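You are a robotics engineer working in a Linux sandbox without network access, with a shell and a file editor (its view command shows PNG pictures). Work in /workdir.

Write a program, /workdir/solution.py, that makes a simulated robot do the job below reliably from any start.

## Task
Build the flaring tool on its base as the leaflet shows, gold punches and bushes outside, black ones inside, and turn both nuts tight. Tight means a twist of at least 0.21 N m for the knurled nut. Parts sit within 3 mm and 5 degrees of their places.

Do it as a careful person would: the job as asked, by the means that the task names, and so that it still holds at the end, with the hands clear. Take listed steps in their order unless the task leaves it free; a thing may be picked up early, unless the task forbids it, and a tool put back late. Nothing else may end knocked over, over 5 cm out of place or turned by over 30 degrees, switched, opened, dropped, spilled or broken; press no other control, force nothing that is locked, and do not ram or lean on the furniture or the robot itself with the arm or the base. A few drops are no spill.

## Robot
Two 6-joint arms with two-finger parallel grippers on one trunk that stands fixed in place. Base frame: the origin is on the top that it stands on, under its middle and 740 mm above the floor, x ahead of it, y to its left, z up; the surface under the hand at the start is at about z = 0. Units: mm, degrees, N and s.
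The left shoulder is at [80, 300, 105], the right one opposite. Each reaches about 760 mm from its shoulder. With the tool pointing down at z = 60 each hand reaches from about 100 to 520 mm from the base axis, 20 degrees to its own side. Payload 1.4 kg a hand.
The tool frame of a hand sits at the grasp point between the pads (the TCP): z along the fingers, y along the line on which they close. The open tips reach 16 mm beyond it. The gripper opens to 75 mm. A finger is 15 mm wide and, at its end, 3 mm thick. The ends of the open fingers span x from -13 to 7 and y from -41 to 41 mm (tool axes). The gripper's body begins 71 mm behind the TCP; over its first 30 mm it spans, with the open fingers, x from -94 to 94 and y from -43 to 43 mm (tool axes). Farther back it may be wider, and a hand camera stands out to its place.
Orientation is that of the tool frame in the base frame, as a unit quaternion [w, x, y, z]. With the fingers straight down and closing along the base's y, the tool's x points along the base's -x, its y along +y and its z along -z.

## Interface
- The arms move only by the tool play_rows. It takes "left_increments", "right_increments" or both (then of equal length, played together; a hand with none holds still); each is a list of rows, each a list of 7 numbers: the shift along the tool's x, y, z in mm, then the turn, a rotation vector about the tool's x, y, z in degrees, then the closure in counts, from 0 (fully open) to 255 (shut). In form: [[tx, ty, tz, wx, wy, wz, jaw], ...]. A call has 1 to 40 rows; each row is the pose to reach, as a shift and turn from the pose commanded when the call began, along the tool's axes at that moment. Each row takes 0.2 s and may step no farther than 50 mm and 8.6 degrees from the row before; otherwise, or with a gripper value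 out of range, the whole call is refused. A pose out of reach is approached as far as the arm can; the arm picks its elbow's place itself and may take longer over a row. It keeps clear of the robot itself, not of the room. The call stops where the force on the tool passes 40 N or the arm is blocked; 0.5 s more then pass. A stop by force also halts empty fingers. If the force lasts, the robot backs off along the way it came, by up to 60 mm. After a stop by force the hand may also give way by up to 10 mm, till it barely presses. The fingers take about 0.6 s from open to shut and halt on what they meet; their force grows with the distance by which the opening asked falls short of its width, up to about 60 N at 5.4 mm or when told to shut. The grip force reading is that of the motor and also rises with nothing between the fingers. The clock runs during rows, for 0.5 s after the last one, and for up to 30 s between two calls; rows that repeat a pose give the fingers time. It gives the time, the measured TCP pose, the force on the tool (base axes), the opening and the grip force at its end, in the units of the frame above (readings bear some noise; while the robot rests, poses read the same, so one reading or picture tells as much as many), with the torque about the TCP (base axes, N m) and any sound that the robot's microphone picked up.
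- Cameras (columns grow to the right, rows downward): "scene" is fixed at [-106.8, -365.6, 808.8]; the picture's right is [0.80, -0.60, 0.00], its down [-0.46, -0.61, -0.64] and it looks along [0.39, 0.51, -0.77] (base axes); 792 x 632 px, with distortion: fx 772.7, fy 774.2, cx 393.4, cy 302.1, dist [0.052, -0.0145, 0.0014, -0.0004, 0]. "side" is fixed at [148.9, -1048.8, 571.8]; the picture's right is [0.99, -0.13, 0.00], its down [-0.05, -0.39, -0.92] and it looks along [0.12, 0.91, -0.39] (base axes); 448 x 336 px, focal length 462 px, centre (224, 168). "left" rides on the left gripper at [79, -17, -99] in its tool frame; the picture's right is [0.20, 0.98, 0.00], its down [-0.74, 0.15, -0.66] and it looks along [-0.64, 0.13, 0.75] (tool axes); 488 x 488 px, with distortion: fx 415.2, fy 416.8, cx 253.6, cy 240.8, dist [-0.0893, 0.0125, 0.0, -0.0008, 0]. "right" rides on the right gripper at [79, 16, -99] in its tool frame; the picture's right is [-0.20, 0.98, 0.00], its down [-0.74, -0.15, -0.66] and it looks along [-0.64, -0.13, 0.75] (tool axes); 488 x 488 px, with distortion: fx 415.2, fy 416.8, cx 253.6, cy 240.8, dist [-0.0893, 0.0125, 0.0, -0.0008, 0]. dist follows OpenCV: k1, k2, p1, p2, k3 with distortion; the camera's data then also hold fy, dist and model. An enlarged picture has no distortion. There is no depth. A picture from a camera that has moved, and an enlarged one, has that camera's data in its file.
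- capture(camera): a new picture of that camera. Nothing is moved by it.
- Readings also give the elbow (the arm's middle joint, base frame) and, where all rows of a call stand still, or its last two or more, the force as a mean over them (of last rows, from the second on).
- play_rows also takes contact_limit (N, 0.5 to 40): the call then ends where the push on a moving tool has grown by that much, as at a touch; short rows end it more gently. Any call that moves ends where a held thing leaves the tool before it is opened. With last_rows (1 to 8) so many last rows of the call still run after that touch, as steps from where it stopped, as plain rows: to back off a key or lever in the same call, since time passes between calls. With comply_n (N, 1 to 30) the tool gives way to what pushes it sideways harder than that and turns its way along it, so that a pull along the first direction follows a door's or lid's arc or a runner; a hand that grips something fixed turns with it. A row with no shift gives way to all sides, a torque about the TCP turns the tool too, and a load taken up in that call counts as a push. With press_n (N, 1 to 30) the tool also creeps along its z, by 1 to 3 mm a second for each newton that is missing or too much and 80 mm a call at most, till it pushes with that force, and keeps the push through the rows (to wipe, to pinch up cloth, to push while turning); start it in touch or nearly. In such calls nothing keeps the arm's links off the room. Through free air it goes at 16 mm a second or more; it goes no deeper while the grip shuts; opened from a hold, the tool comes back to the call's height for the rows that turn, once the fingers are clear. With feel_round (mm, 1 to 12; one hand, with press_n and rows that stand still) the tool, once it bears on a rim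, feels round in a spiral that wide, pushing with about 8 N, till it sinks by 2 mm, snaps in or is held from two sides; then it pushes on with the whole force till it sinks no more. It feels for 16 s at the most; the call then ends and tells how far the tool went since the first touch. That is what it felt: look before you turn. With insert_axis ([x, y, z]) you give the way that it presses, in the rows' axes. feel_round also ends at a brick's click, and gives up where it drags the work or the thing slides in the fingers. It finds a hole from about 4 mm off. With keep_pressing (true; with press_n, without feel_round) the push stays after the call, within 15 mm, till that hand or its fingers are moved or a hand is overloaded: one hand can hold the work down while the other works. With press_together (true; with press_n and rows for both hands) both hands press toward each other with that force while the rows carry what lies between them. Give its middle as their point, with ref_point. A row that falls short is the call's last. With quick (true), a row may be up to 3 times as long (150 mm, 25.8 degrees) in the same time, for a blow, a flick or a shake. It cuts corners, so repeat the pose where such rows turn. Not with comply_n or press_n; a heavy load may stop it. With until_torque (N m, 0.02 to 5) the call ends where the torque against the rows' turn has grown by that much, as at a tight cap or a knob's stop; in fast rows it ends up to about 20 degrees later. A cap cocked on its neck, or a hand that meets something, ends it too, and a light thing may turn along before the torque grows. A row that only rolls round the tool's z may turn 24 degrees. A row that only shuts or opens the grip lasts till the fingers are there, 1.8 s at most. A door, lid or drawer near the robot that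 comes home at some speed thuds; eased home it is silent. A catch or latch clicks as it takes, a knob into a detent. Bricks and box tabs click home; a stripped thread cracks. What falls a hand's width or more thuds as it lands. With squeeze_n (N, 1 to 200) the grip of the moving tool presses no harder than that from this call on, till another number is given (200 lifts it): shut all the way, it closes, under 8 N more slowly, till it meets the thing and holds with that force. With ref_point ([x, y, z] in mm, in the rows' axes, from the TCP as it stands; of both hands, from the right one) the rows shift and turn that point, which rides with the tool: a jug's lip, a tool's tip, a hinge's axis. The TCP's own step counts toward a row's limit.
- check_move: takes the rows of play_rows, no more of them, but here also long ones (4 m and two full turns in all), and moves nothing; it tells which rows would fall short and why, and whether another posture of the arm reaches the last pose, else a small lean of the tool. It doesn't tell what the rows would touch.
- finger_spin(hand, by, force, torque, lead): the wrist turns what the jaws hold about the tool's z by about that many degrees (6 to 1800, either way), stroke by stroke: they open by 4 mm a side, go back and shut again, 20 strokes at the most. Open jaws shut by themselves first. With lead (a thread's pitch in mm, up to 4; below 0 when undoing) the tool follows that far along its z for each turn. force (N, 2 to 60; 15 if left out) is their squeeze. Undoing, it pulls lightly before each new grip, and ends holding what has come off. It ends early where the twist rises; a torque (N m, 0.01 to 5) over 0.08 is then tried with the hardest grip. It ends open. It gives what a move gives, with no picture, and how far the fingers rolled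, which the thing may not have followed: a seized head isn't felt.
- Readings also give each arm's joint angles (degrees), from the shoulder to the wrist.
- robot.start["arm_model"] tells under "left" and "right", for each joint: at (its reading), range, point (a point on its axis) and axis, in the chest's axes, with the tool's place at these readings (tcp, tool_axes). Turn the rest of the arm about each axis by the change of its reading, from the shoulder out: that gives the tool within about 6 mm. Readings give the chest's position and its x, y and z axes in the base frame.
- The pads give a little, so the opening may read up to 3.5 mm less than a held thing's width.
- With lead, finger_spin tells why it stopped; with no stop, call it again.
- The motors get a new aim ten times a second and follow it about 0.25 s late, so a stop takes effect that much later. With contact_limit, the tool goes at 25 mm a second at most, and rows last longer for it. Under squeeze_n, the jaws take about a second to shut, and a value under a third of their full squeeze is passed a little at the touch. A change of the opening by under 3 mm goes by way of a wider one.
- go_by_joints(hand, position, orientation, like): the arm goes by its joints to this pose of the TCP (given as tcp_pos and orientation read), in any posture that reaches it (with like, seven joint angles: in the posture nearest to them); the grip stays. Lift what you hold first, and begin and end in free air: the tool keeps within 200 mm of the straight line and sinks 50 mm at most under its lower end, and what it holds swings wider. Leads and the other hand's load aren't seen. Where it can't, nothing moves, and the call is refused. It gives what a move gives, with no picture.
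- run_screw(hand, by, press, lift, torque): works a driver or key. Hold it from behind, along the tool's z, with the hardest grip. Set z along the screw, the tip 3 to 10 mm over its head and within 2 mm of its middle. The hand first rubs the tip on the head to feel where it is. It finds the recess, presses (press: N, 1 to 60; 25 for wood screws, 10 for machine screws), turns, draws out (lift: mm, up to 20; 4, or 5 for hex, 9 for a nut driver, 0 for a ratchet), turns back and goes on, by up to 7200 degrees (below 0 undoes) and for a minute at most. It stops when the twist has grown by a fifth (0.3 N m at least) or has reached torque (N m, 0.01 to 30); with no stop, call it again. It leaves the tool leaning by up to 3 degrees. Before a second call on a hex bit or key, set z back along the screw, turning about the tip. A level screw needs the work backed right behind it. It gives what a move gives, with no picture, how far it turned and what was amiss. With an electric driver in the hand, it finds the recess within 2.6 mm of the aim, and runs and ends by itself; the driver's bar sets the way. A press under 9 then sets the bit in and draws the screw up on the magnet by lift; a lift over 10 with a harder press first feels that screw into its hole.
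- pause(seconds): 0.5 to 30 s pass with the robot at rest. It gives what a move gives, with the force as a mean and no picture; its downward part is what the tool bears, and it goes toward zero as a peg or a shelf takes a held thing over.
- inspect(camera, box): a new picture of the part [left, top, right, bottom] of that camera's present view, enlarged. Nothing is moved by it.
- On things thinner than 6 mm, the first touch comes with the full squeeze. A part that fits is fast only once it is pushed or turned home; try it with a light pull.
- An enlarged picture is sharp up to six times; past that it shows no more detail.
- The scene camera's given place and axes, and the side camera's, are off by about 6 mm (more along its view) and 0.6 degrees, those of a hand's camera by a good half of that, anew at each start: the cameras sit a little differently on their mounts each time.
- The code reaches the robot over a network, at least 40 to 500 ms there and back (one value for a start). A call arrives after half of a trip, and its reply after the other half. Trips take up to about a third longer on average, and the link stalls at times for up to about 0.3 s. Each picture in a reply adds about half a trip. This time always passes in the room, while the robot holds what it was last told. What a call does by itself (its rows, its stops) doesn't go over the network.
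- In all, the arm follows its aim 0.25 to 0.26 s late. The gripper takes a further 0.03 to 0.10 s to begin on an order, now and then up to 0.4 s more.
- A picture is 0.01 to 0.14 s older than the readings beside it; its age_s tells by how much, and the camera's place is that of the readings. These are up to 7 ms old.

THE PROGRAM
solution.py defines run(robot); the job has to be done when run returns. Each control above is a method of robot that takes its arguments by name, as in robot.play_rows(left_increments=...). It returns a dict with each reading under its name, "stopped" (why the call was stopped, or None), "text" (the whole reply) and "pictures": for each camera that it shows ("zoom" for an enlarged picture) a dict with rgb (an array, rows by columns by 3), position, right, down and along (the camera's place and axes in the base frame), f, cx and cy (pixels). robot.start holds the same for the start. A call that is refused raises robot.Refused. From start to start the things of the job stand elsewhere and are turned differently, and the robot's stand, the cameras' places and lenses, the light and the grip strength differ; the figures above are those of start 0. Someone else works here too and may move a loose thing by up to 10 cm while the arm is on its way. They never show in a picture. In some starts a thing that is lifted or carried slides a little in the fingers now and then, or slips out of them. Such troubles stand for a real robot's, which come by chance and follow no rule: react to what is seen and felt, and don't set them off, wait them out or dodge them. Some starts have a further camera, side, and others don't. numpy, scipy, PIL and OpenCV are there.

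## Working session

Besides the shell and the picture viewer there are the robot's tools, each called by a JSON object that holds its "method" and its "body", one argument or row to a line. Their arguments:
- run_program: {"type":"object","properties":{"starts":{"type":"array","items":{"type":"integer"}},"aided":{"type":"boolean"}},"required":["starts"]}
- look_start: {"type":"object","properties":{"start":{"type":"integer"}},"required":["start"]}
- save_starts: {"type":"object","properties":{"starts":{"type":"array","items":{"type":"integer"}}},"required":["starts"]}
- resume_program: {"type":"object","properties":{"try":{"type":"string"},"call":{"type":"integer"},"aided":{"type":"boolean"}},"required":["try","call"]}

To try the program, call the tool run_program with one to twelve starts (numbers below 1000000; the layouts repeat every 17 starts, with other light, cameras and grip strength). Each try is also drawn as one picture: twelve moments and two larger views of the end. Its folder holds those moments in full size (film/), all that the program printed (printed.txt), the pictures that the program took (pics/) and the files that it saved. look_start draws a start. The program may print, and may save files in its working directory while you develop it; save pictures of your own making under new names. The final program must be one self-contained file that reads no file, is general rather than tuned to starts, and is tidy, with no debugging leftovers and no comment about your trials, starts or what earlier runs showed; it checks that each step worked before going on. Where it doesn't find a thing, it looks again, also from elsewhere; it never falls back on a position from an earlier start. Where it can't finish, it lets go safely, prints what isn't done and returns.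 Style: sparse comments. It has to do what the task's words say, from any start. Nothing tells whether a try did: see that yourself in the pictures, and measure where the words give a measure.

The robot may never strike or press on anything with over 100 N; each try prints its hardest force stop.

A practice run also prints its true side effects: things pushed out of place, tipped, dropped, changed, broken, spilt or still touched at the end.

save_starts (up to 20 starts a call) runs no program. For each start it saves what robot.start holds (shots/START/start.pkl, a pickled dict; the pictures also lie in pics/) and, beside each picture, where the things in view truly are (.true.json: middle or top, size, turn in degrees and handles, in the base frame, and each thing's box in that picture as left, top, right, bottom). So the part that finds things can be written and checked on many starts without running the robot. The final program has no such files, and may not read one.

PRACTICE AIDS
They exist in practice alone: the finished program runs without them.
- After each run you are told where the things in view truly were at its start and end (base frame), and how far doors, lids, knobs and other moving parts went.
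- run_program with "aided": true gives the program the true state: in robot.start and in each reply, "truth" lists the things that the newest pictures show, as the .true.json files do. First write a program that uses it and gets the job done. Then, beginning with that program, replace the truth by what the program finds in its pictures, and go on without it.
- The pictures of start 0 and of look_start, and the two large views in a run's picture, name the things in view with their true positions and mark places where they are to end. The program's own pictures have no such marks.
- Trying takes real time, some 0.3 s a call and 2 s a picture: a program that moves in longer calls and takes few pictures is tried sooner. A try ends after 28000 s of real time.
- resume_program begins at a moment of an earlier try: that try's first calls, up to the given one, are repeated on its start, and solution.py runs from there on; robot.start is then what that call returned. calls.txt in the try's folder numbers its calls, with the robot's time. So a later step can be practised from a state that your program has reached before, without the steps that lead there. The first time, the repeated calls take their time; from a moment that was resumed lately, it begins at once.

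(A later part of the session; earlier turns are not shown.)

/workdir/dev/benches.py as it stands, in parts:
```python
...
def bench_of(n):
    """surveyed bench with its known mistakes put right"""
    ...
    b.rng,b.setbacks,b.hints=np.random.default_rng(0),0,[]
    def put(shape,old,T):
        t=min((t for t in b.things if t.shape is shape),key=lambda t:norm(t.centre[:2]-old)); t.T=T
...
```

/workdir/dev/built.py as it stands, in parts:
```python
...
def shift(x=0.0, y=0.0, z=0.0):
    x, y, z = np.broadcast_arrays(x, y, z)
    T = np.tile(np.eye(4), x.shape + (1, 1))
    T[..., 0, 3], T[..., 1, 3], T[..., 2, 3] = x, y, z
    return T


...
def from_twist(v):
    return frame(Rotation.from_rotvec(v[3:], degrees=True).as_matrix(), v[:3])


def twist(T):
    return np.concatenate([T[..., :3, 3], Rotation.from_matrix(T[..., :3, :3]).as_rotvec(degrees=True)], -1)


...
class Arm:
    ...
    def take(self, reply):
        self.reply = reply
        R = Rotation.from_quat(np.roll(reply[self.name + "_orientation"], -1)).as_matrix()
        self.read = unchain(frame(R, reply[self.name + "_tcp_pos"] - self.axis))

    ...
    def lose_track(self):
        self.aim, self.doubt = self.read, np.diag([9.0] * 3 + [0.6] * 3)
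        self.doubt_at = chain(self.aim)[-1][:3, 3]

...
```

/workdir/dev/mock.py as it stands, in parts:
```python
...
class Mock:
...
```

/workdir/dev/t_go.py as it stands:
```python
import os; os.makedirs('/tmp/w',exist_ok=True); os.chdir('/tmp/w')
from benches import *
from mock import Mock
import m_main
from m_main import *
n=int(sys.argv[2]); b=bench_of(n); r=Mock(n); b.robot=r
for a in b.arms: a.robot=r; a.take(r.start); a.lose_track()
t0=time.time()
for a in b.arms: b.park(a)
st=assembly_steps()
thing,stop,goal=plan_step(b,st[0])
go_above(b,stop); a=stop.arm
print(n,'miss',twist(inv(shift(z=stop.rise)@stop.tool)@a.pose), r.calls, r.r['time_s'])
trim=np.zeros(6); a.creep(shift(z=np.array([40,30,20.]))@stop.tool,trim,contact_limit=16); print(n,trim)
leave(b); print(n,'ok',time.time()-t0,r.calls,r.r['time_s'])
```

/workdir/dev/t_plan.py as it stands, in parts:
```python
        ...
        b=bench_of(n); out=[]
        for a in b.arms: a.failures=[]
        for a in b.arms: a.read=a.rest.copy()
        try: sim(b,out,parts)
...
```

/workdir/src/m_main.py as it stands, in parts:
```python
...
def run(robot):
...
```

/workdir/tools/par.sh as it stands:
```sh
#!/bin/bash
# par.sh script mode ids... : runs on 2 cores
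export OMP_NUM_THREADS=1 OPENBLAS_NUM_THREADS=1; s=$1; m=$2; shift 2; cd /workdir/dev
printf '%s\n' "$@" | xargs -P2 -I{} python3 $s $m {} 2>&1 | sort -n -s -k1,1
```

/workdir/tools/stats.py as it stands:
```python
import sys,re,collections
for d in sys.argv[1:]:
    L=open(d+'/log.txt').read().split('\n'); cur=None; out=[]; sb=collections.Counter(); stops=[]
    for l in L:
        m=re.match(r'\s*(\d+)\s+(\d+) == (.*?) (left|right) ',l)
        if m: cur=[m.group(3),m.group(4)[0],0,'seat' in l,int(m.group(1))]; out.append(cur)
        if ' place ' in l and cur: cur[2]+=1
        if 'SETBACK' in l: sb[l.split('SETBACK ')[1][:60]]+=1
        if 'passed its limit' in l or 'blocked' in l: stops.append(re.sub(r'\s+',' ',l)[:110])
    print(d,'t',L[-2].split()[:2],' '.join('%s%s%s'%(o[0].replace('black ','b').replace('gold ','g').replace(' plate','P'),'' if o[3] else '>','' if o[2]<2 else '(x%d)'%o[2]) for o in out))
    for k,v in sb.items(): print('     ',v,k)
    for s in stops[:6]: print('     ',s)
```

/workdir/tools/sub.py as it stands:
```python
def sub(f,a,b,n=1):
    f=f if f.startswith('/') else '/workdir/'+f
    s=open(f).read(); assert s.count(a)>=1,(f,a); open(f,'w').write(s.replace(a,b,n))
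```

```bash
cd /workdir; cat dev/mock.py; PYTHONPATH=tools python3 - <<'E'
from sub import sub
sub('dev/benches.py',"""    def put(shape""","""    for a in b.arms: a.failures=[]
    def put(shape""")
E
cat >> tools/build.py <<'E'
import symtable,builtins
def walk(t):
    for y in t.get_symbols():
        if y.is_global() and y.is_referenced() and y.get_name() not in known: print('UNDEFINED',y.get_name(),t.get_name())
    for c in t.get_children(): walk(c)
tab=symtable.symtable(s,'x','exec'); known={y.get_name() for y in tab.get_symbols() if y.is_assigned() or y.is_imported() or y.is_namespace()}|set(dir(builtins))
walk(tab)
E
python3 tools/build.py dev/built.py;  tools/par.sh t_go.py x 0 3
```

```text
from truth import *
import copy
class Mock:
    class Refused(Exception): pass
    def __init__(s,n):
        s.start=pickle.load(open(f'/workdir/shots/{n%17}/start.pkl','rb')); s.r={k:v for k,v in s.start.items() if k!='pictures'}
        s.arms={h:Arm(s,h) for h in ('left','right')}; s.T={h:a.pose for h,a in s.arms.items()}; s.calls=0; s.r['text']=''; s.r['stopped']=None
    def play_rows(s,left_increments=None,right_increments=None,**k):
        s.r=dict(s.r); s.calls+=1
        for h,rows in (('left',left_increments),('right',right_increments)):
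            if rows:
                assert len(rows)<=40
                T=[np.eye(4)]+[from_twist(r[:6]) for r in rows]
                for a,b in zip(T,T[1:]):
                    d=twist(inv(a)@b); assert norm(d[:3])<50 and norm(d[3:])<8.6,d
                s.T[h]=s.T[h]@T[-1]; x,y,z,w=Rotation.from_matrix(s.T[h][:3,:3]).as_quat()
                s.r[h+'_tcp_pos']=list(s.T[h][:3,3]); s.r[h+'_orientation']=[w,x,y,z]; s.r[h+'_width']=75*(1-rows[-1][6]/255)
                s.r['time_s']+=0.2*len(rows)+0.7
        return s.r
    def capture(s,camera):
        p=dict(s.start['pictures'][camera])
        if camera in s.T:
            C=s.T[camera]@s.arms[camera].given_mount; p.update(right=C[:3,0],down=C[:3,1],along=C[:3,2],position=C[:3,3])
        return {'pictures':{camera:p}}
    def inspect(s,camera,box): return {'pictures':{'zoom':s.capture(camera)['pictures'][camera]}}
2378 lines; long: [257, 1856, 2347]
unused: []
twice: []
0 miss [-0. -0.  0. -0.  0. -0.] 4 9.0
0 [-0.  0. -0.  0. -0.  0.]
0 ok 1.1566498279571533 12 20.400000000000006
3 miss [ 0.  0.  0. -0.  0. -0.] 4 8.8
3 [ 0.  0. -0.  0.  0.  0.]
3 ok 0.9028410911560059 12 19.400000000000002
```

```bash
cd /workdir; cat > dev/t_dry.py <<'E'
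"""whole job on a kinematic mock with fits that always agree"""
from benches import *
from mock import Mock
import m_main,l_skills,j_survey,g_find,c_vision
from m_main import *
n=int(sys.argv[2]); b=bench_of(n); r=Mock(n); b.robot=r; b.surveyed=True
builtins.checkpoint=lambda b:0
OUT=[]; builtins.log=lambda *a:OUT.append(' '.join(map(str,a)))
W=[0]; ZN={}
class F:
    def __init__(s,view,things,*a,**k):
        s.view,s.things=view,things; s.support=.5 if things[0].shape is DOWEL else .9; s.score=.5; s.x=np.zeros(6); s.move=np.eye(4); s.T=things[0].T; s.count=200; s.covariance=np.eye(6)*.1
        if things[0].shape is NUT and id(things[0]) in ZN: s.T=shift(*s.T[:2,3],ZN[id(things[0])])
for m in (m_main,l_skills,j_survey,g_find): m.Fit=F; m.colour_share=lambda *a:.9; m.looks_right=lambda *a:True
co=l_skills.close_on
def close_on(arm,shape,width,**o): W[0]=shape.width-1.5; co(arm,shape,width,**o)
l_skills.close_on=close_on
pr=r.play_rows
def play(**k):
    before={h:r.T[h] for h in r.T}; o=pr(**k); o['stopped']=None
    for h in ('left','right'):
        if k.get(h+'_increments') and k[h+'_increments'][-1][6]==255: o[h+'_width']=W[0]
        if k.get(h+'_increments') and 'until_torque' in k:
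            nut=min((t for t in b.things if t.shape is NUT),key=lambda t:norm(t.centre-r.T[h][:3,3])); z=ZN.get(id(nut),111)
            z-=abs(sum(np.diff([0]+[x[5] for x in k[h+'_increments']])))*0+(before[h][2,3]-r.T[h][2,3])
            if z<102: o['stopped']='twist'; z=102; r.T[h]=before[h]; x,y,zz,w=Rotation.from_matrix(r.T[h][:3,:3]).as_quat(); o[h+'_tcp_pos']=list(r.T[h][:3,3]); o[h+'_orientation']=[w,x,y,zz]
            ZN[id(nut)]=z
    return o
r.play_rows=play
for a in b.arms: a.robot=r; a.take(r.start); a.lose_track()
m_main.Bench=lambda robot:b
t0=time.time(); m_main.run(r); print(n,'t',round(time.time()-t0),r.calls,round(r.r['time_s'])); print(n,'\n'.join(l for l in OUT if 'nuts' in l or 'SETB' in l))
E
time tools/par.sh t_dry.py x 7 14
```

```text
Setback: the dowel is not in its place
Setback: the dowel is not in its place
Setback: the dowel is not in its place
Setback: the dowel is not in its place
Setback: the dowel is not in its place
Setback: the dowel is not in its place
Setback: the dowel is not in its place
Setback: the dowel is not in its place
Setback: the dowel is not in its place
Setback: the dowel is not in its place
Not done (too many setbacks). Not fitted: dowel, dowel, die plate, black bush, black bush, gold bush, gold bush, collar, collar, spring, spring, punch plate, black punch, black punch, gold punch, gold punch, backing plate, nut, nut. Nuts not tight: 2.
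SETBACK the dowel is not in its place
SETBACK the dowel is not in its place
SETBACK the dowel is not in its place
SETBACK the dowel is not in its place
SETBACK the dowel is not in its place
SETBACK the dowel is not in its place
SETBACK the dowel is not in its place
SETBACK the dowel is not in its place
SETBACK the dowel is not in its place
Setback: the dowel is not in its place
Setback: the dowel is not in its place
Setback: the dowel is not in its place
Setback: the dowel is not in its place
Setback: the dowel is not in its place
Setback: the dowel is not in its place
Setback: the dowel is not in its place
Setback: the dowel is not in its place
Setback: the dowel is not in its place
Setback: the dowel is not in its place
Not done (too many setbacks). Not fitted: dowel, dowel, die plate, black bush, black bush, gold bush, gold bush, collar, collar, spring, spring, punch plate, black punch, black punch, gold punch, gold punch, backing plate, nut, nut. Nuts not tight: 2.
SETBACK the dowel is not in its place
SETBACK the dowel is not in its place
SETBACK the dowel is not in its place
SETBACK the dowel is not in its place
SETBACK the dowel is not in its place
SETBACK the dowel is not in its place
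SETBACK the dowel is not in its place
SETBACK the dowel is not in its place
SETBACK the dowel is not in its place
7 t 143 425 999
7 SETBACK the dowel is not in its place
14 t 124 420 1023
14 SETBACK the dowel is not in its place
real	2m23.606s
user	4m22.254s
sys	0m3.255s
```

```bash
cd /workdir; sed -i 's/s.support=.5 if/s.support=.53 if/' dev/t_dry.py; time tools/par.sh t_dry.py x 7 14
```

```text
Setback: the nut does not run down
Setback: the nut does not go in
Setback: the nut cannot be fitted as it is held
Setback: the nut does not go in
Setback: the nut does not go in
Setback: the nut cannot be fitted as it is held
Setback: the nut does not go in
Setback: the nut does not go in
Setback: the nut does not go in
Setback: the nut does not go in
Not done (too many setbacks). Not fitted: nut. Nuts not tight: 2.
SETBACK the nut does not go in
SETBACK the nut cannot be fitted as it is held
SETBACK the nut does not go in
SETBACK the nut does not go in
SETBACK the nut cannot be fitted as it is held
SETBACK the nut does not go in
SETBACK the nut does not go in
SETBACK the nut does not go in
SETBACK the nut does not go in
Setback: the nut does not run down
Setback: the nut cannot be fitted as it is held
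Setback: the nut does not go in
Setback: the nut cannot be fitted as it is held
Setback: the nut cannot be fitted as it is held
Setback: the nut does not go in
Setback: the nut does not go in
Setback: the nut does not go in
Setback: the nut cannot be fitted as it is held
Setback: the nut does not go in
Not done (too many setbacks). Not fitted: nut. Nuts not tight: 2.
SETBACK the nut does not run down
SETBACK the nut cannot be fitted as it is held
SETBACK the nut does not go in
SETBACK the nut cannot be fitted as it is held
SETBACK the nut cannot be fitted as it is held
SETBACK the nut does not go in
SETBACK the nut does not go in
SETBACK the nut does not go in
SETBACK the nut cannot be fitted as it is held
SETBACK the nut does not go in
7 t 138 900 1708
7   nuts [(np.float64(103.6), np.float64(0.0), False), (np.float64(111.0), None, False)]
14 t 126 838 1585
14 SETBACK the nut does not run down
real	2m18.812s
user	4m19.005s
sys	0m3.169s
```

```bash
cd /workdir; sed -i "s/if 'nuts' in l or 'SETB' in l/if 'nuts' in l or 'SETB' in l or 'stroke' in l/" dev/t_dry.py; sed -i 's/^m_main.Bench=/if sys.argv[1]=="nuts":\n    st=assembly_steps(); m_main.assembly_steps=lambda:st[-1:]\nm_main.Bench=/' dev/t_dry.py; cd dev; time python3 t_dry.py nuts 14 | head -40
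```

```text
Setback: the nut does not run down
Setback: the nut cannot be fitted as it is held
Setback: the nut does not go in
Setback: the nut does not go in
Setback: the nut cannot be fitted as it is held
Setback: the nut does not go in
Setback: the nut does not go in
Setback: the nut cannot be fitted as it is held
Setback: the nut cannot be fitted as it is held
Setback: the nut does not go in
Not done (too many setbacks). Not fitted: nut. Nuts not tight: 2.
14 t 75 357 851
14   stroke [148.    9.8 111. ] 240 None
  stroke [148.    9.8 111. ] 240 None
  stroke [148.    9.8 111. ] 240 None
SETBACK the nut does not run down
SETBACK the nut cannot be fitted as it is held
SETBACK the nut does not go in
SETBACK the nut does not go in
SETBACK the nut cannot be fitted as it is held
SETBACK the nut does not go in
SETBACK the nut does not go in
SETBACK the nut cannot be fitted as it is held
SETBACK the nut cannot be fitted as it is held
SETBACK the nut does not go in
real	1m15.814s
user	1m15.261s
sys	0m0.697s
```

```bash
cd /workdir; PYTHONPATH=tools python3 - <<'E'
from sub import sub
sub('dev/t_dry.py',"and id(things[0]) in ZN:","and id(things[0]) in ZN and things[0].on is b.base:")
sub('dev/t_dry.py',"z-=abs(sum(np.diff([0]+[x[5] for x in k[h+'_increments']])))*0+(before[h][2,3]-r.T[h][2,3])","T=np.array([np.eye(4)]+[from_twist(x[:6]) for x in k[h+'_increments']]); z-=norm(twist(inv(T[:-1])@T[1:])[:,3:],axis=1).sum()/240")
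E
time tools/par.sh t_dry.py nuts 14 7 | head -70
```

```text
Done: the tool is built and both nuts are tight.
  stroke [148.    9.8 110. ] 240 None
  stroke [148.    9.8 109. ] 240 None
  stroke [148.    9.8 108. ] 240 None
  stroke [148.    9.8 107. ] 240 None
  stroke [148.    9.8 106. ] 240 None
  stroke [148.    9.8 105. ] 240 None
  stroke [148.    9.8 104. ] 140 None
  nuts [(np.float64(103.4), np.float64(0.0), False), (np.float64(111.0), None, False)]
  stroke [282.1  97.  111. ] 240 None
  stroke [282.1  97.  110. ] 240 None
  stroke [282.1  97.  109. ] 240 None
  stroke [282.1  97.  108. ] 240 None
  stroke [282.1  97.  107. ] 240 None
  stroke [282.1  97.  106. ] 240 None
  stroke [282.1  97.  105. ] 240 None
  stroke [282.1  97.  104. ] 240 None
  stroke [282.1  97.  103. ] 208 None
  nuts [(np.float64(103.4), np.float64(0.0), False), (np.float64(102.1), np.float64(0.0), False)]
  stroke [148.    9.8 103.4] 240 None
  stroke [148.    9.8 102.4] 0 twist
  stroke [148.    9.8 102. ] 0 twist
  nuts [(np.float64(102.0), np.float64(0.0), True), (np.float64(102.1), np.float64(0.0), False)]
  stroke [282.1  97.  102.1] 0 twist
  stroke [282.1  97.  102. ] 0 twist
  nuts [(np.float64(102.0), np.float64(0.0), True), (np.float64(102.0), np.float64(0.0), True)]
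Done: the tool is built and both nuts are tight.
  stroke [290.9  53.6 110.2] 190 None
  stroke [290.9  53.6 109.4] 190 None
  stroke [290.9  53.6 108.6] 190 None
  stroke [290.9  53.6 107.8] 190 None
  stroke [290.9  53.6 107. ] 190 None
  stroke [290.9  53.6 106.2] 190 None
  stroke [290.9  53.6 105.5] 190 None
  stroke [290.9  53.6 104.7] 190 None
  stroke [290.9  53.6 103.9] 109 None
  nuts [(np.float64(103.4), np.float64(0.0), False), (np.float64(111.0), None, False)]
  stroke [132.7  30.  111. ] 240 None
  stroke [132.7  30.  110. ] 240 None
  stroke [132.7  30.  109. ] 240 None
  stroke [132.7  30.  108. ] 240 None
  stroke [132.7  30.  107. ] 240 None
  stroke [132.7  30.  106. ] 240 None
  stroke [132.7  30.  105. ] 240 None
  stroke [132.7  30.  104. ] 240 None
  stroke [132.7  30.  103. ] 208 None
  nuts [(np.float64(103.4), np.float64(0.0), False), (np.float64(102.1), np.float64(0.0), False)]
  stroke [290.9  53.6 103.4] 190 None
  stroke [290.9  53.6 102.6] 0 twist
  stroke [290.9  53.6 102. ] 0 twist
  nuts [(np.float64(102.0), np.float64(0.0), True), (np.float64(102.1), np.float64(0.0), False)]
  stroke [132.7  30.  102.1] 0 twist
  stroke [132.7  30.  102. ] 0 twist
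  nuts [(np.float64(102.0), np.float64(0.0), True), (np.float64(102.0), np.float64(0.0), True)]
7 t 14 232 569
7   stroke [290.9  53.6 111. ] 190 None
14 t 4 191 492
14   stroke [148.    9.8 111. ] 240 None
real	0m14.928s
user	0m18.805s
sys	0m0.524s
```

{"method": "run_program", "body": {
  "starts": [85,88,89,90,92,95,98,100]
}}

```text
start 85: the program ran to its end; ended at 1715 s after 1126 calls; force stops 0; side effects: none; picture: runs/034_start85/film.png
truly, at the start (base frame, mm): tool base middle [255.0, 111.0, 58.0], turned 150.0 degrees; die plate middle [218.0, -187.0, 7.0], turned -87.0 degrees; punch plate middle [448.0, 133.0, 7.0], turned -119.0 degrees; backing plate middle [509.0, -121.0, 26.0], turned -77.0 degrees; gold die bush middle [317.0, 458.0, 34.0], turned -90.0 degrees; gold punch middle [554.0, 218.0, 5.0], turned -71.0 degrees; black die bush middle [317.0, 354.0, 34.0], turned -90.0 degrees; black punch middle [231.0, 313.0, 5.0], turned -57.0 degrees; black die bush middle [317.0, 302.0, 34.0], turned -90.0 degrees; black punch middle [549.0, 372.0, 5.0], turned 14.0 degrees; gold die bush middle [317.0, 406.0, 34.0], turned -90.0 degrees; gold punch middle [339.0, 246.0, 5.0], turned -134.0 degrees; dowel pin middle [277.0, 246.0, 20.0], turned -29.0 degrees; brass collar middle [421.0, 406.0, 40.0], turned -90.0 degrees; die spring middle [473.0, 406.0, 54.0], turned -90.0 degrees; dowel pin middle [324.0, 510.0, 20.0], turned 60.0 degrees
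truly, at the end (base frame, mm): tool base middle [208.0, 92.0, 58.0], turned 171.0 degrees; die plate middle [208.0, 92.0, 29.0], turned 171.0 degrees; punch plate middle [208.0, 92.0, 77.0], turned 171.0 degrees; backing plate middle [208.0, 92.0, 98.0], turned 171.0 degrees; gold die bush middle [175.0, 97.0, 35.0], turned -160.0 degrees; black die bush middle [197.0, 94.0, 35.0], turned -158.0 degrees; black die bush middle [219.0, 91.0, 35.0], turned -143.0 degrees; gold die bush middle [241.0, 87.0, 35.0], turned 96.0 degrees; dowel pin middle [257.0, 85.0, 26.0], turned 140.0 degrees; brass collar middle [287.0, 80.0, 27.0], turned -144.0 degrees; die spring middle [129.0, 104.0, 51.0], turned -143.0 degrees; dowel pin middle [158.0, 99.0, 26.0], turned -70.0 degrees; brass collar middle [129.0, 104.0, 27.0], turned -39.0 degrees; die spring middle [287.0, 80.0, 51.0], turned -128.0 degrees; knurled nut middle [129.0, 104.0, 110.0], turned 155.0 degrees; knurled nut middle [287.0, 80.0, 110.0], turned -177.0 degrees
Setback: the die plate is not where it was
Done: the tool is built and both nuts are tight.

start 88: the program ran to its end; ended at 2877 s after 1470 calls; force stops 0; side effects: none; picture: runs/034_start88/film.png
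truly, at the start (base frame, mm): tool base middle [436.0, 155.0, 58.0], turned 75.0 degrees; die plate middle [190.0, -168.0, 7.0], turned -171.0 degrees; punch plate middle [178.0, 71.0, 7.0], turned 25.0 degrees; backing plate middle [459.0, -186.0, 26.0], turned -95.0 degrees; gold die bush middle [267.0, 508.0, 34.0], turned -90.0 degrees; gold punch middle [370.0, 288.0, 5.0], turned -93.0 degrees; black die bush middle [267.0, 404.0, 34.0], turned -90.0 degrees; black punch middle [282.0, 187.0, 5.0], turned -38.0 degrees; black die bush middle [267.0, 352.0, 34.0], turned -90.0 degrees; black punch middle [233.0, 175.0, 5.0], turned -166.0 degrees; gold die bush middle [267.0, 456.0, 34.0], turned -90.0 degrees; gold punch middle [484.0, 525.0, 5.0], turned -152.0 degrees; dowel pin middle [188.0, 420.0, 20.0], turned -2.0 degrees; brass collar middle [371.0, 456.0, 40.0], turned -90.0 degrees; die spring middle [423.0, 456.0, 54.0], turned -90.0 degrees; dowel pin middle [241.0, 271.0, 20.0], turned 165.0 degrees
truly, at the end (base frame, mm): tool base middle [229.0, 15.0, 58.0], turned 38.0 degrees; die plate middle [229.0, 14.0, 29.0], turned -142.0 degrees; punch plate middle [229.0, 14.0, 77.0], turned -142.0 degrees; backing plate middle [229.0, 15.0, 98.0], turned -142.0 degrees; gold punch middle [203.0, -6.0, 74.0], turned 94.0 degrees; black punch middle [221.0, 8.0, 74.0], turned -131.0 degrees; black punch middle [238.0, 21.0, 74.0], turned -17.0 degrees; dowel pin middle [269.0, 45.0, 26.0], turned 147.0 degrees; brass collar middle [292.0, 63.0, 27.0], turned -157.0 degrees; die spring middle [292.0, 64.0, 51.0], turned -172.0 degrees; dowel pin middle [190.0, -16.0, 26.0], turned -154.0 degrees; brass collar middle [166.0, -35.0, 27.0], turned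 38.0 degrees; die spring middle [166.0, -35.0, 51.0], turned -172.0 degrees; knurled nut middle [292.0, 64.0, 110.0], turned 176.0 degrees; knurled nut middle [166.0, -34.0, 110.0], turned 85.0 degrees; tool parts block middle [345.0, 430.0, 21.0], turned -90.0 degrees
Setback: the left arm was stopped: stopped in row 15 (left hand): the held thing left the tool; the commanded pose is now the measured one
Setback: no arm can take the dowel
Setback: the die plate did not come up
Setback: the die plate is not where it was
Setback: the die plate cannot be fitted as it is held
Setback: the die plate is not where it was
Setback: the right arm was stopped: stopped in row 1 (right hand): the held thing left the tool; the commanded pose is now the measured one
Setback: the jaws did not close on the nut
Done: the tool is built and both nuts are tight.

start 89: the program ran to its end; ended at 469 s after 188 calls; force stops 0; side effects: ft die plate is still touched; picture: runs/034_start89/film.png
truly, at the start (base frame, mm): tool base middle [433.0, -166.0, 58.0], turned -2.0 degrees; die plate middle [189.0, -256.0, 13.0], turned -140.0 degrees; punch plate middle [278.0, -426.0, 19.0], turned 178.0 degrees; backing plate middle [414.0, -377.0, 26.0], turned -94.0 degrees; gold die bush middle [240.0, 212.0, 34.0], turned -88.0 degrees; gold punch middle [484.0, 43.0, 5.0], turned -179.0 degrees; black die bush middle [245.0, 108.0, 34.0], turned -88.0 degrees; black punch middle [486.0, -9.0, 5.0], turned 40.0 degrees; black die bush middle [247.0, 56.0, 34.0], turned -88.0 degrees; black punch middle [360.0, 355.0, 5.0], turned 56.0 degrees; gold die bush middle [243.0, 160.0, 34.0], turned -88.0 degrees; gold punch middle [444.0, -61.0, 5.0], turned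 -14.0 degrees; dowel pin middle [264.0, 330.0, 20.0], turned -19.0 degrees; brass collar middle [346.0, 164.0, 40.0], turned -88.0 degrees; die spring middle [398.0, 166.0, 54.0], turned -88.0 degrees; dowel pin middle [394.0, -2.0, 20.0], turned -59.0 degrees
truly, at the end (base frame, mm): tool base middle [220.0, -96.0, 58.0], turned -19.0 degrees; die plate middle [168.0, 403.0, 172.0], turned 43.0 degrees; punch plate middle [278.0, -426.0, 19.0], turned 178.0 degrees; backing plate middle [414.0, -377.0, 26.0], turned -94.0 degrees; gold die bush middle [240.0, 212.0, 34.0], turned -88.0 degrees; gold punch middle [484.0, 43.0, 5.0], turned -179.0 degrees; black die bush middle [245.0, 108.0, 34.0], turned -88.0 degrees; black punch middle [486.0, -9.0, 5.0], turned 40.0 degrees; black die bush middle [247.0, 56.0, 34.0], turned -88.0 degrees; black punch middle [360.0, 355.0, 5.0], turned 56.0 degrees; gold die bush middle [243.0, 160.0, 34.0], turned -88.0 degrees; gold punch middle [444.0, -61.0, 5.0], turned -14.0 degrees; dowel pin middle [267.0, -112.0, 26.0], turned -84.0 degrees; brass collar middle [346.0, 164.0, 40.0], turned -88.0 degrees; die spring middle [398.0, 166.0, 54.0], turned -88.0 degrees; dowel pin middle [173.0, -80.0, 26.0], turned 116.0 degrees
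Setback: no free path for the left arm
Setback: no free path for the left arm
Setback: no free path for the left arm
Setback: no free path for the left arm
Setback: no free path for the left arm
Setback: no free path for the left arm
Setback: no free path for the left arm
Setback: no free path for the left arm
Setback: no free path for the left arm
Setback: no free path for the left arm
Not done (too many setbacks). Not fitted: die plate, black bush, black bush, gold bush, gold bush, collar, collar, spring, spring, punch plate, black punch, black punch, gold punch, gold punch, backing plate, nut, nut. Nuts not tight: 2.
While leaving: no free path for the left arm

start 90: the program ran to its end; ended at 1830 s after 985 calls; force stops 0; side effects: none; picture: runs/034_start90/film.png
truly, at the start (base frame, mm): tool base middle [280.0, 42.0, 58.0], turned 177.0 degrees; die plate middle [286.0, -196.0, 7.0], turned 89.0 degrees; punch plate middle [399.0, -349.0, 29.0], turned -109.0 degrees; backing plate middle [481.0, -376.0, 26.0], turned -109.0 degrees; gold die bush middle [335.0, 347.0, 34.0], turned -90.0 degrees; black die bush middle [334.0, 243.0, 34.0], turned -90.0 degrees; black punch middle [136.0, 94.0, 5.0], turned -44.0 degrees; black die bush middle [334.0, 191.0, 34.0], turned -90.0 degrees; black punch middle [221.0, 197.0, 5.0], turned -127.0 degrees; gold die bush middle [334.0, 295.0, 34.0], turned -90.0 degrees; gold punch middle [557.0, 266.0, 5.0], turned -63.0 degrees; dowel pin middle [405.0, 136.0, 20.0], turned -83.0 degrees; brass collar middle [438.0, 294.0, 40.0], turned -90.0 degrees; die spring middle [490.0, 294.0, 54.0], turned -90.0 degrees; dowel pin middle [542.0, 334.0, 20.0], turned 133.0 degrees; brass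 collar middle [438.0, 242.0, 40.0], turned -90.0 degrees
truly, at the end (base frame, mm): tool base middle [211.0, 9.0, 58.0], turned 143.0 degrees; die plate middle [211.0, 8.0, 29.0], turned 143.0 degrees; punch plate middle [211.0, 9.0, 77.0], turned -37.0 degrees; backing plate middle [210.0, 9.0, 98.0], turned -37.0 degrees; gold die bush middle [237.0, -11.0, 35.0], turned 84.0 degrees; black die bush middle [219.0, 2.0, 35.0], turned -170.0 degrees; black die bush middle [202.0, 15.0, 35.0], turned 41.0 degrees; gold die bush middle [184.0, 28.0, 35.0], turned 173.0 degrees; dowel pin middle [171.0, 39.0, 26.0], turned -150.0 degrees; brass collar middle [275.0, -39.0, 27.0], turned -156.0 degrees; die spring middle [274.0, -39.0, 51.0], turned -156.0 degrees; dowel pin middle [251.0, -21.0, 26.0], turned 142.0 degrees; brass collar middle [147.0, 57.0, 27.0], turned -142.0 degrees; die spring middle [147.0, 57.0, 51.0], turned -141.0 degrees; knurled nut middle [275.0, -39.0, 110.0], turned 176.0 degrees; knurled nut middle [146.0, 57.0, 109.0], turned 120.0 degrees
Done: the tool is built and both nuts are tight.

start 92: the program ran to its end; ended at 2015 s after 1193 calls; force stops 0; side effects: none; picture: runs/034_start92/film.png
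truly, at the start (base frame, mm): tool base middle [457.0, 64.0, 58.0], turned 100.0 degrees; die plate middle [275.0, -226.0, 13.0], turned -108.0 degrees; punch plate middle [430.0, -221.0, 29.0], turned -90.0 degrees; backing plate middle [516.0, -220.0, 26.0], turned -90.0 degrees; gold die bush middle [317.0, 458.0, 34.0], turned -90.0 degrees; gold punch middle [351.0, 148.0, 5.0], turned -88.0 degrees; black die bush middle [317.0, 354.0, 34.0], turned -90.0 degrees; black punch middle [482.0, 239.0, 5.0], turned 134.0 degrees; black die bush middle [317.0, 302.0, 34.0], turned -90.0 degrees; black punch middle [300.0, 191.0, 5.0], turned 176.0 degrees; gold die bush middle [317.0, 406.0, 34.0], turned -90.0 degrees; gold punch middle [124.0, 378.0, 5.0], turned -77.0 degrees; dowel pin middle [393.0, 499.0, 20.0], turned -114.0 degrees; brass collar middle [421.0, 406.0, 40.0], turned -90.0 degrees; die spring middle [473.0, 406.0, 54.0], turned -90.0 degrees; dowel pin middle [264.0, 510.0, 20.0], turned -141.0 degrees
truly, at the end (base frame, mm): tool base middle [230.0, 54.0, 58.0], turned -161.0 degrees; die plate middle [230.0, 54.0, 29.0], turned -161.0 degrees; punch plate middle [231.0, 55.0, 77.0], turned -161.0 degrees; backing plate middle [230.0, 54.0, 98.0], turned 19.0 degrees; gold die bush middle [199.0, 44.0, 35.0], turned -131.0 degrees; gold punch middle [262.0, 65.0, 74.0], turned -20.0 degrees; black die bush middle [220.0, 51.0, 35.0], turned -131.0 degrees; black die bush middle [241.0, 58.0, 35.0], turned -149.0 degrees; black punch middle [241.0, 58.0, 74.0], turned -40.0 degrees; gold die bush middle [262.0, 65.0, 35.0], turned 124.0 degrees; dowel pin middle [277.0, 71.0, 26.0], turned -5.0 degrees; brass collar middle [155.0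, 29.0, 27.0], turned -176.0 degrees; die spring middle [155.0, 29.0, 51.0], turned -176.0 degrees; dowel pin middle [183.0, 38.0, 26.0], turned 117.0 degrees; brass collar middle [306.0, 81.0, 27.0], turned -11.0 degrees; die spring middle [306.0, 81.0, 51.0], turned -131.0 degrees
Setback: the backing plate has slipped out
Done: the tool is built and both nuts are tight.

start 95: the program ran to its end; ended at 1741 s after 1076 calls; force stops 0; side effects: none; picture: runs/034_start95/film.png
truly, at the start (base frame, mm): tool base middle [361.0, 112.0, 58.0], turned 50.0 degrees; die plate middle [229.0, -188.0, 7.0], turned -96.0 degrees; punch plate middle [368.0, -138.0, 13.0], turned -163.0 degrees; backing plate middle [567.0, -245.0, 26.0], turned -83.0 degrees; gold die bush middle [317.0, 458.0, 34.0], turned -90.0 degrees; gold punch middle [503.0, 171.0, 5.0], turned -64.0 degrees; black die bush middle [317.0, 354.0, 34.0], turned -90.0 degrees; black punch middle [251.0, 287.0, 5.0], turned -124.0 degrees; black die bush middle [317.0, 302.0, 34.0], turned -90.0 degrees; black punch middle [531.0, 441.0, 5.0], turned -147.0 degrees; gold die bush middle [317.0, 406.0, 34.0], turned -90.0 degrees; gold punch middle [337.0, 230.0, 5.0], turned -100.0 degrees; dowel pin middle [259.0, 462.0, 20.0], turned 118.0 degrees; brass collar middle [421.0, 406.0, 40.0], turned -90.0 degrees; die spring middle [473.0, 406.0, 54.0], turned -90.0 degrees; dowel pin middle [211.0, 178.0, 20.0], turned 74.0 degrees
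truly, at the end (base frame, mm): tool base middle [230.0, 76.0, 58.0], turned 23.0 degrees; die plate middle [231.0, 76.0, 29.0], turned -157.0 degrees; punch plate middle [230.0, 76.0, 77.0], turned -157.0 degrees; backing plate middle [230.0, 76.0, 98.0], turned -157.0 degrees; black punch middle [220.0, 72.0, 74.0], turned -9.0 degrees; gold punch middle [261.0, 89.0, 74.0], turned -18.0 degrees; dowel pin middle [184.0, 57.0, 26.0], turned 99.0 degrees; brass collar middle [304.0, 107.0, 27.0], turned -7.0 degrees; die spring middle [304.0, 108.0, 51.0], turned -142.0 degrees; dowel pin middle [277.0, 95.0, 26.0], turned -54.0 degrees; brass collar middle [157.0, 45.0, 27.0], turned -173.0 degrees; die spring middle [157.0, 46.0, 51.0], turned -172.0 degrees; knurled nut middle [304.0, 107.0, 109.0], turned 128.0 degrees; knurled nut middle [157.0, 45.0, 110.0], turned -96.0 degrees; tool parts block middle [395.0, 380.0, 21.0], turned -90.0 degrees; tool plate rest middle [482.0, -254.0, 11.0], turned -83.0 degrees
Setback: no arm can take the black punch
Setback: the jaws did not close on the backing plate
Done: the tool is built and both nuts are tight.

start 98: the program ran to its end; ended at 1784 s after 1088 calls; force stops 0; side effects: none; picture: runs/034_start98/film.png
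truly, at the start (base frame, mm): tool base middle [514.0, -134.0, 58.0], turned -87.0 degrees; die plate middle [316.0, -498.0, 15.0], turned 129.0 degrees; punch plate middle [339.0, -180.0, 7.0], turned 28.0 degrees; backing plate middle [558.0, -479.0, 26.0], turned -100.0 degrees; gold die bush middle [317.0, 258.0, 34.0], turned -90.0 degrees; gold punch middle [210.0, 157.0, 5.0], turned -78.0 degrees; black die bush middle [317.0, 154.0, 34.0], turned -90.0 degrees; black punch middle [362.0, 5.0, 5.0], turned 87.0 degrees; black die bush middle [317.0, 102.0, 34.0], turned -90.0 degrees; black punch middle [506.0, 43.0, 5.0], turned 115.0 degrees; gold die bush middle [317.0, 206.0, 34.0], turned -90.0 degrees; gold punch middle [218.0, 339.0, 5.0], turned -34.0 degrees; dowel pin middle [406.0, 64.0, 20.0], turned -176.0 degrees; brass collar middle [421.0, 206.0, 40.0], turned -90.0 degrees; die spring middle [473.0, 206.0, 54.0], turned -90.0 degrees; dowel pin middle [523.0, 305.0, 20.0], turned -65.0 degrees
truly, at the end (base frame, mm): tool base middle [251.0, -27.0, 58.0], turned -50.0 degrees; die plate middle [252.0, -28.0, 29.0], turned -50.0 degrees; punch plate middle [251.0, -27.0, 77.0], turned -50.0 degrees; backing plate middle [251.0, -27.0, 98.0], turned -50.0 degrees; gold die bush middle [230.0, -3.0, 35.0], turned -155.0 degrees; black die bush middle [244.0, -19.0, 35.0], turned -139.0 degrees; black die bush middle [259.0, -36.0, 35.0], turned -140.0 degrees; gold die bush middle [273.0, -53.0, 35.0], turned -126.0 degrees; brass collar middle [303.0, -88.0, 27.0], turned -125.0 degrees; die spring middle [199.0, 34.0, 51.0], turned -140.0 degrees; brass collar middle [199.0, 34.0, 27.0], turned -140.0 degrees; die spring middle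 [303.0, -89.0, 51.0], turned -125.0 degrees; knurled nut middle [303.0, -88.0, 110.0], turned -148.0 degrees; knurled nut middle [200.0, 34.0, 110.0], turned 84.0 degrees; tool plate rest middle [473.0, -463.0, 11.0], turned -100.0 degrees; tool parts block middle [395.0, 180.0, 21.0], turned -90.0 degrees
Setback: the nut has slipped out
Done: the tool is built and both nuts are tight.

start 100: the program ran to its end; ended at 1185 s after 676 calls; force stops 0; side effects: none; picture: runs/034_start100/film.png
truly, at the start (base frame, mm): tool base middle [455.0, 166.0, 58.0], turned -85.0 degrees; die plate middle [160.0, -89.0, 7.0], turned 106.0 degrees; punch plate middle [271.0, 93.0, 7.0], turned 133.0 degrees; backing plate middle [519.0, -176.0, 26.0], turned -84.0 degrees; gold die bush middle [168.0, 400.0, 34.0], turned -95.0 degrees; gold punch middle [421.0, 528.0, 5.0], turned 46.0 degrees; black die bush middle [158.0, 297.0, 34.0], turned -95.0 degrees; black punch middle [285.0, 486.0, 5.0], turned -151.0 degrees; black die bush middle [153.0, 245.0, 34.0], turned -95.0 degrees; gold die bush middle [163.0, 349.0, 34.0], turned -95.0 degrees; gold punch middle [538.0, 493.0, 5.0], turned -125.0 degrees; dowel pin middle [172.0, 529.0, 20.0], turned -107.0 degrees; brass collar middle [266.0, 339.0, 40.0], turned -95.0 degrees; die spring middle [318.0, 334.0, 54.0], turned -95.0 degrees; dowel pin middle [305.0, 556.0, 20.0], turned 131.0 degrees; brass collar middle [262.0, 287.0, 40.0], turned -95.0 degrees
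truly, at the end (base frame, mm): tool base middle [248.0, 18.0, 58.0], turned -137.0 degrees; die plate middle [248.0, 18.0, 29.0], turned 43.0 degrees; punch plate middle [380.0, 450.0, 7.0], turned -60.0 degrees; backing plate middle [519.0, -176.0, 26.0], turned -84.0 degrees; gold die bush middle [272.0, 41.0, 35.0], turned 74.0 degrees; gold punch middle [421.0, 528.0, 5.0], turned 46.0 degrees; black die bush middle [158.0, 297.0, 34.0], turned -95.0 degrees; black punch middle [285.0, 486.0, 5.0], turned -151.0 degrees; black die bush middle [256.0, 26.0, 35.0], turned 57.0 degrees; gold die bush middle [224.0, -4.0, 35.0], turned -152.0 degrees; gold punch middle [538.0, 493.0, 5.0], turned -125.0 degrees; dowel pin middle [284.0, 53.0, 26.0], turned 117.0 degrees; brass collar middle [358.0, 151.0, 5.0], turned -45.0 degrees; die spring middle [318.0, 336.0, 54.0], turned -97.0 degrees; dowel pin middle [211.0, -16.0, 26.0], turned -20.0 degrees; brass collar middle [407.0, 277.0, 5.0], turned 165.0 degrees
Setback: no arm can take the black bush
Setback: no arm can take the black bush
Setback: no arm can take the black bush
Setback: no arm can take the black bush
Setback: no arm can take the black bush
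Setback: no arm can take the black bush
Setback: no arm can take the black bush
Setback: no arm can take the black bush
Setback: no arm can take the black bush
Setback: no arm can take the black bush
Not done (too many setbacks). Not fitted: black bush, collar, collar, spring, spring, punch plate, black punch, black punch, gold punch, gold punch, backing plate, nut, nut. Nuts not tight: 2.
```

```bash
cd /workdir; python3 tools/stats.py runs/034*; grep -n -B25 -A6 "SETBACK" runs/034_start89/log.txt | head -90 | cut -c1-200
```

```text
runs/034_start100 t ['1287', '1184'] punchP> dieP> drag> drag> dowel dowel dieP gbush gbush bbush collar> collar>
      10 no arm can take the black bush
runs/034_start85 t ['2738', '1715'] drag> dowel dowel dieP dieP bbush bbush gbush gbush collar collar spring spring punchP bpunch gpunch gpunch bpunch(x4) backingP nut nut
      1 the die plate is not where it was
runs/034_start88 t ['4151', '2877'] punchP> drag> dowel backingP> dowel dieP dieP dieP dieP dieP bbush bbush gbush gbush collar collar spring spring punchP bpunch bpunch gpunch gpunch backingP nut nut
      1 the left arm was stopped: stopped in row 15 (left hand): the
      1 no arm can take the dowel
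      1 the die plate did not come up
      2 the die plate is not where it was
      1 the die plate cannot be fitted as it is held
      1 the right arm was stopped: stopped in row 1 (right hand): th
      1 the jaws did not close on the nut
runs/034_start89 t ['628', '468'] drag> dowel dowel dieP
      10 no free path for the left arm
runs/034_start90 t ['2758', '1829'] bpunch> drag> drag> dowel dowel dieP bbush bbush gbush gbush collar collar spring spring punchP gpunch gpunch bpunch bpunch> bpunch backingP nut nut
runs/034_start92 t ['3134', '2015'] gpunch> drag> drag> dowel dowel dieP bbush bbush gbush gbush collar collar spring spring punchP bpunch gpunch bpunch> bpunch gpunch> gpunch backingP backingP(x2) nut nut
      1 the backing plate has slipped out
runs/034_start95 t ['2733', '1741'] drag> dowel dowel dieP bbush bbush gbush gbush collar collar spring spring punchP gpunch gpunch bpunch nut> bpunch> bpunch backingP backingP nut nut
      1 no arm can take the black punch
      1 the jaws did not close on the backing plate
runs/034_start98 t ['2727', '1783'] punchP> bpunch> drag> drag> dowel dowel dieP bbush bbush gbush gbush collar collar spring spring punchP gpunch bpunch gpunch bpunch backingP nut nut nut
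      1 the nut has slipped out
259- 320  258 == dowel left [269. 326.  20.] seat 3 [  0.   0.   3.   0. -10.   0.]
260- 327  269    fit#114 dowel         sup 0.90 sc 0.39 n 261 [-0.8  0.7 -0.3  0.2 -0.2 -0. ] [0.1 0.2 0.6]
261- 329  271    fit#116 dowel         sup 0.92 sc 0.44 n 281 [-0.4  0.7 -0.3  0.1  0.   0. ] [0.  0.2 0.5]
262- 332  277   at [-0.1  0.7  0.4  0.1  0.2  0.3]
263- 334  279   grip 8.5
264- 336  281    fit#125 dowel         sup 0.88 sc 0.41 n 199 [-0.8 -0.   0.5 -0.  -0.1 -0. ] [0.3 0.1 0.5]
265- 336  281   place 3.9309466749663775 0.0 [-72.6  41.8  68.9  68.1  -9.5  97.2]
266- 342  286    fit#127 dowel         sup 0.86 sc 0.44 n 190 [-0.   0.   0.1 -0.2  0.1 -0. ] [0.3 0.1 0.5]
267- 344  286    fit#128 base          sup 0.81 sc 0.38 n 481 [-0.5 -3.5  0.1 -0.3 -0.   0.4] [0.1 0.1 0.2]
268- 347  289    fit#131 base          sup 0.79 sc 0.38 n 500 [-1.1 -2.9 -0.3 -0.3  0.  -0.1] [0.1 0.1 0.2]
269- 350  292   at gate 16 (0, 0) 1.5 [ 0.  -0.7] [ 0.1 -0.3  0.5 -0.6 -0.   0.3]
270- 351  293   push 6 7.2 [0.4 0.3] [1.6, -3.0, 0.9]
271- 353  295   push -1.5 0.2 [0.7 0.2] [2.2, -4.0, 3.0]
272- 357  298    fit#140 base          sup 0.83 sc 0.42 n 439 [ 0.3 -0.2 -0.  -0.3 -0.   0.2] [0.1 0.1 0.2]
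273- 357  298    fit#140 dowel         sup 0.94 sc 0.51 n 71 [-0.   0.1  0.8 -0.1 -0.   0. ] [0.3 0.2 0.9]
274- 357  298 checkpoint 140
275- 366  311    fit#144 die plate     sup 0.73 sc 0.45 n 295 [-1.3  0.7 -0.2  0.1 -0.1  0.1] [0.3 0.3 0.8]
276- 369  315    fit#146 die plate     sup 0.85 sc 0.49 n 352 [ 0.7 -0.5  0.5 -0.4 -0.5 -0. ] [0.4 0.3 0.7]
277- 373  315 == die plate left [ 183.1 -260.2   14.1] seat 8 [-0.   0.  10.5 -9.6 39.9  3.5]
278- 388  335    fit#151 die plate     sup 0.80 sc 0.44 n 289 [-1.8 -0.2  2.  -0.1  0.1  0.1] [0.5 0.6 0.4]
279- 391  337    fit#153 die plate     sup 0.82 sc 0.45 n 393 [-0.7 -1.1 -0.2 -0.3  0.2 -0.5] [0.2 0.2 0.1]
280- 394  342   at [-2.5  2.9 -2.6 -0.4 -0.3  0.4]
281- 399  346   grip 41.0
282- 403  348    fit#163 die plate     sup 0.82 sc 0.52 n 594 [ 1.6  0.  -0.6 -0.5  0.4 -0. ] [0.1 0.  0.1]
283- 403  348   place 14.893297443254788 4.0 [-74.9  14.9 113.3  19.  -26.3 -50.9]
284: 412  348 SETBACK no free path for the left arm
285- 424  360    fit#166 die plate     sup 0.87 sc 0.52 n 593 [ 0.1 -0.  -0.2  0.   0.1  0. ] [0.1 0.1 0.1]
286: 431  360 SETBACK no free path for the left arm
287- 441  370    fit#169 die plate     sup 0.81 sc 0.49 n 594 [-0.   0.   0.1 -0.  -0.  -0. ] [0.1 0.1 0.1]
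288: 449  370 SETBACK no free path for the left arm
289- 459  380    fit#171 die plate     sup 0.86 sc 0.50 n 594 [ 0.1  0.  -0.1  0.1  0.  -0. ] [0.1 0.1 0.1]
290: 466  380 SETBACK no free path for the left arm
291- 476  388    fit#173 die plate     sup 0.85 sc 0.50 n 594 [ 0.  0.  0.  0. -0. -0.] [0.1 0.1 0.1]
292: 484  388 SETBACK no free path for the left arm
293- 497  398    fit#175 die plate     sup 0.86 sc 0.50 n 595 [ 0.  0. -0.  0. -0. -0.] [0.1 0.1 0.1]
294: 505  398 SETBACK no free path for the left arm
295- 517  407    fit#177 die plate     sup 0.86 sc 0.50 n 593 [-0. -0.  0.  0. -0. -0.] [0.1 0.1 0.1]
296: 527  407 SETBACK no free path for the left arm
297- 540  418    fit#179 die plate     sup 0.86 sc 0.50 n 597 [ 0.  0. -0.  0.  0. -0.] [0.1 0.1 0.1]
298: 549  418 SETBACK no free path for the left arm
299- 562  427    fit#181 die plate     sup 0.85 sc 0.50 n 593 [ 0.  -0.   0.   0.1 -0.  -0. ] [0.1 0.1 0.1]
300: 570  427 SETBACK no free path for the left arm
301- 582  437    fit#183 die plate     sup 0.85 sc 0.50 n 593 [ 0.  0.  0.  0. -0. -0.] [0.1 0.1 0.1]
302: 590  437 SETBACK no free path for the left arm
303- 599  446    fit#185 die plate     sup 0.85 sc 0.50 n 593 [ 0. -0. -0.  0. -0. -0.] [0.1 0.1 0.1]
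304- 628  468 calls 188
```

```bash
cd /workdir; grep -n -E "==|SETBACK|missing|checkpoint" runs/034_start100/log.txt | cut -c1-200; grep -n -E "==|SETBACK|missing|checkpoint" runs/032_start66/log.txt | cut -c1-200 | head -40
```

```text
197: 249  188   missing ['dowel', 'black punch'] [680, 815, 520]
201: 264  207   missing ['dowel', 'black punch'] [680, 815, 520]
212: 270  214   missing ['dowel', 'black punch'] [715, 815, 520]
215: 277  221   missing ['black punch'] [715, 815, 520]
216: 281  226   missing ['black punch'] [715, 815, 520]
237: 285  228   missing ['black punch'] [715, 815, 520]
265: 290  232   missing [] [715, 815, 520]
266: 291  232 checkpoint 100
269: 302  241 == punch plate left [269.6  91.8   7.6] [380. 450.   0.] 2 [ 0.  -0.  10.5  0.  -0.   0. ]
276: 343  283 checkpoint 125
279: 357  297 == die plate right [155.  -91.4   8.6] [ 380. -425.    0.] 2 [ 0.  -0.  10.5 -0.  -0.  -0. ]
287: 390  333 checkpoint 151
288: 390  333 == drag left [-300.3 -136.9] [453.9 164.6   0.    0.    0.   94.5] [205.   14.    0.    0.    0.   55.7] [229.3 -12.3   0.    0.    0.   29.9]
295: 429  378 checkpoint 167
296: 429  378 == drag left [-9.7 28.4] [245.9   8.    0.    0.    0.   38.9] [243.3  28.7   0.    0.    0.   46.5] [248.6  24.    0.    0.    0.   51.5]
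303: 454  408 checkpoint 181
304: 454  408 == dowel left [304.4 553.9  20. ] seat 2 [ 0.  0.  3.  0. -0. -0.]
319: 495  449 checkpoint 209
320: 495  449 == dowel left [171.5 530.3  20. ] seat 2 [ 0.  0.  3. -0. -0.  0.]
335: 540  490 checkpoint 238
338: 552  506 == die plate right [ 376.2 -424.     8.5] seat 2 [ 0.   0.  10.5  0.  10.  -0. ]
353: 594  548 checkpoint 273
354: 600  548 == gold bush left [161.9 348.6  33.5] seat 6 [  0.  -0.  13.   0. -10.   0.]
370: 641  594 checkpoint 303
371: 645  594 == gold bush left [166.8 400.4  33.5] seat 3 [ 0.  0. 13.  0. -0.  0.]
387: 686  641 checkpoint 332
388: 689  641 == black bush left [152.2 245.1  33.5] seat 9 [ -0.   0.  13.  -0. -20.   0.]
406: 752  696 checkpoint 365
407: 756  696 == collar left [260.6 287.1  40. ] [405. 275.   0.] 3 [ 0.  0. 13.  0. -0. -0.]
415: 789  735 checkpoint 387
416: 793  735 == collar left [265.4 338.9  40. ] [355. 150.   0.] 2 [ 0. -0. 13.  0. -0.  0.]
424: 823  771 checkpoint 408
425: 826  771 SETBACK no arm can take the black bush
428: 876  816 checkpoint 437
429: 879  816 SETBACK no arm can take the black bush
432: 925  861 checkpoint 466
433: 927  861 SETBACK no arm can take the black bush
436: 972  904 checkpoint 495
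437: 974  904 SETBACK no arm can take the black bush
440:1024  948 checkpoint 524
441:1026  948 SETBACK no arm can take the black bush
444:1068  991 checkpoint 552
445:1070  991 SETBACK no arm can take the black bush
448:1122 1036 checkpoint 583
449:1127 1036 SETBACK no arm can take the black bush
452:1177 1082 checkpoint 612
453:1180 1082 SETBACK no arm can take the black bush
456:1225 1126 checkpoint 640
457:1227 1126 SETBACK no arm can take the black bush
460:1277 1172 checkpoint 671
461:1279 1172 SETBACK no arm can take the black bush
207: 210  152   missing ['backing plate', 'dowel', 'black punch'] [680, 815, 520]
214: 227  170   missing ['backing plate', 'dowel', 'black punch'] [680, 815, 520]
226: 234  174   missing ['backing plate', 'dowel', 'black punch'] [680, 815, 520]
237: 247  187   missing ['dowel', 'black punch'] [680, 815, 520]
239: 255  195   missing ['dowel', 'black punch'] [680, 815, 520]
242: 260  197   missing ['dowel', 'black punch'] [680, 815, 520]
245: 263  200   missing ['black punch'] [680, 825, 520]
246: 267  203   missing ['black punch'] [680, 825, 520]
247: 270  205   missing ['black punch'] [680, 825, 520]
248: 276  211   missing ['black punch'] [680, 825, 520]
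249: 281  214   missing ['black punch'] [680, 825, 520]
250: 286  221   missing ['black punch'] [680, 825, 520]
251: 291  226   missing ['black punch'] [680, 825, 520]
252: 293  229   missing ['black punch'] [680, 825, 520]
253: 297  234   missing ['black punch'] [680, 825, 520]
254: 302  239   missing ['black punch'] [680, 825, 520]
261: 308  246   missing ['black punch'] [715, 825, 520]
283: 315  252   missing [] [715, 825, 520]
284: 316  252 checkpoint 116
287: 331  260 == punch plate left [269.9  92.8   7. ] [405. 425.   0.] 2 [ 0.   0.  10.5  0.  -0.  -0. ]
294: 371  298 checkpoint 138
297: 386  310 == die plate right [154.9 -91.4   8.2] [ 380. -425.    0.] 2 [-0.   0.  10.5 -0.  -0.   0. ]
304: 419  342 checkpoint 162
305: 419  342 == drag left [-300.7 -135.9] [453.9 165.6   0.    0.    0.   94.3] [204.5  15.9   0.    0.    0.   55.5] [228.7 -10.4   0.    0.    0.   29.7]
312: 459  381 checkpoint 176
313: 459  381 == dowel left [305.8 559.1  20. ] seat 2 [ 0. -0.  3. -0. -0. -0.]
328: 497  414 checkpoint 202
329: 497  414 == dowel left [171.  531.4  20. ] seat 2 [-0.  0.  3.  0. -0. -0.]
344: 539  451 checkpoint 230
347: 551  464 == die plate right [ 376.8 -423.4    8.4] seat 2 [-0.   0.  10.5 -0.  10.  -0. ]
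352: 564  483 SETBACK the jaws did not close on the die plate
355: 610  521 checkpoint 278
357: 614  526 SETBACK the die plate is not where it was
384: 692  578   missing ['die plate'] [715, 825, 520]
389: 711  601   missing [] [715, 825, 685]
390: 711  601 checkpoint 323
393: 717  607 == die plate right [ 293.5 -452.1   10.2] seat 2 [ 0.   0.  10.5  0.  10.  -0. ]
408: 758  642 checkpoint 354
409: 759  642 == black bush left [153.  245.5  33.5] seat 5 [  0.   0.  13.  -0. -10.   0.]
425: 804  674 checkpoint 380
```

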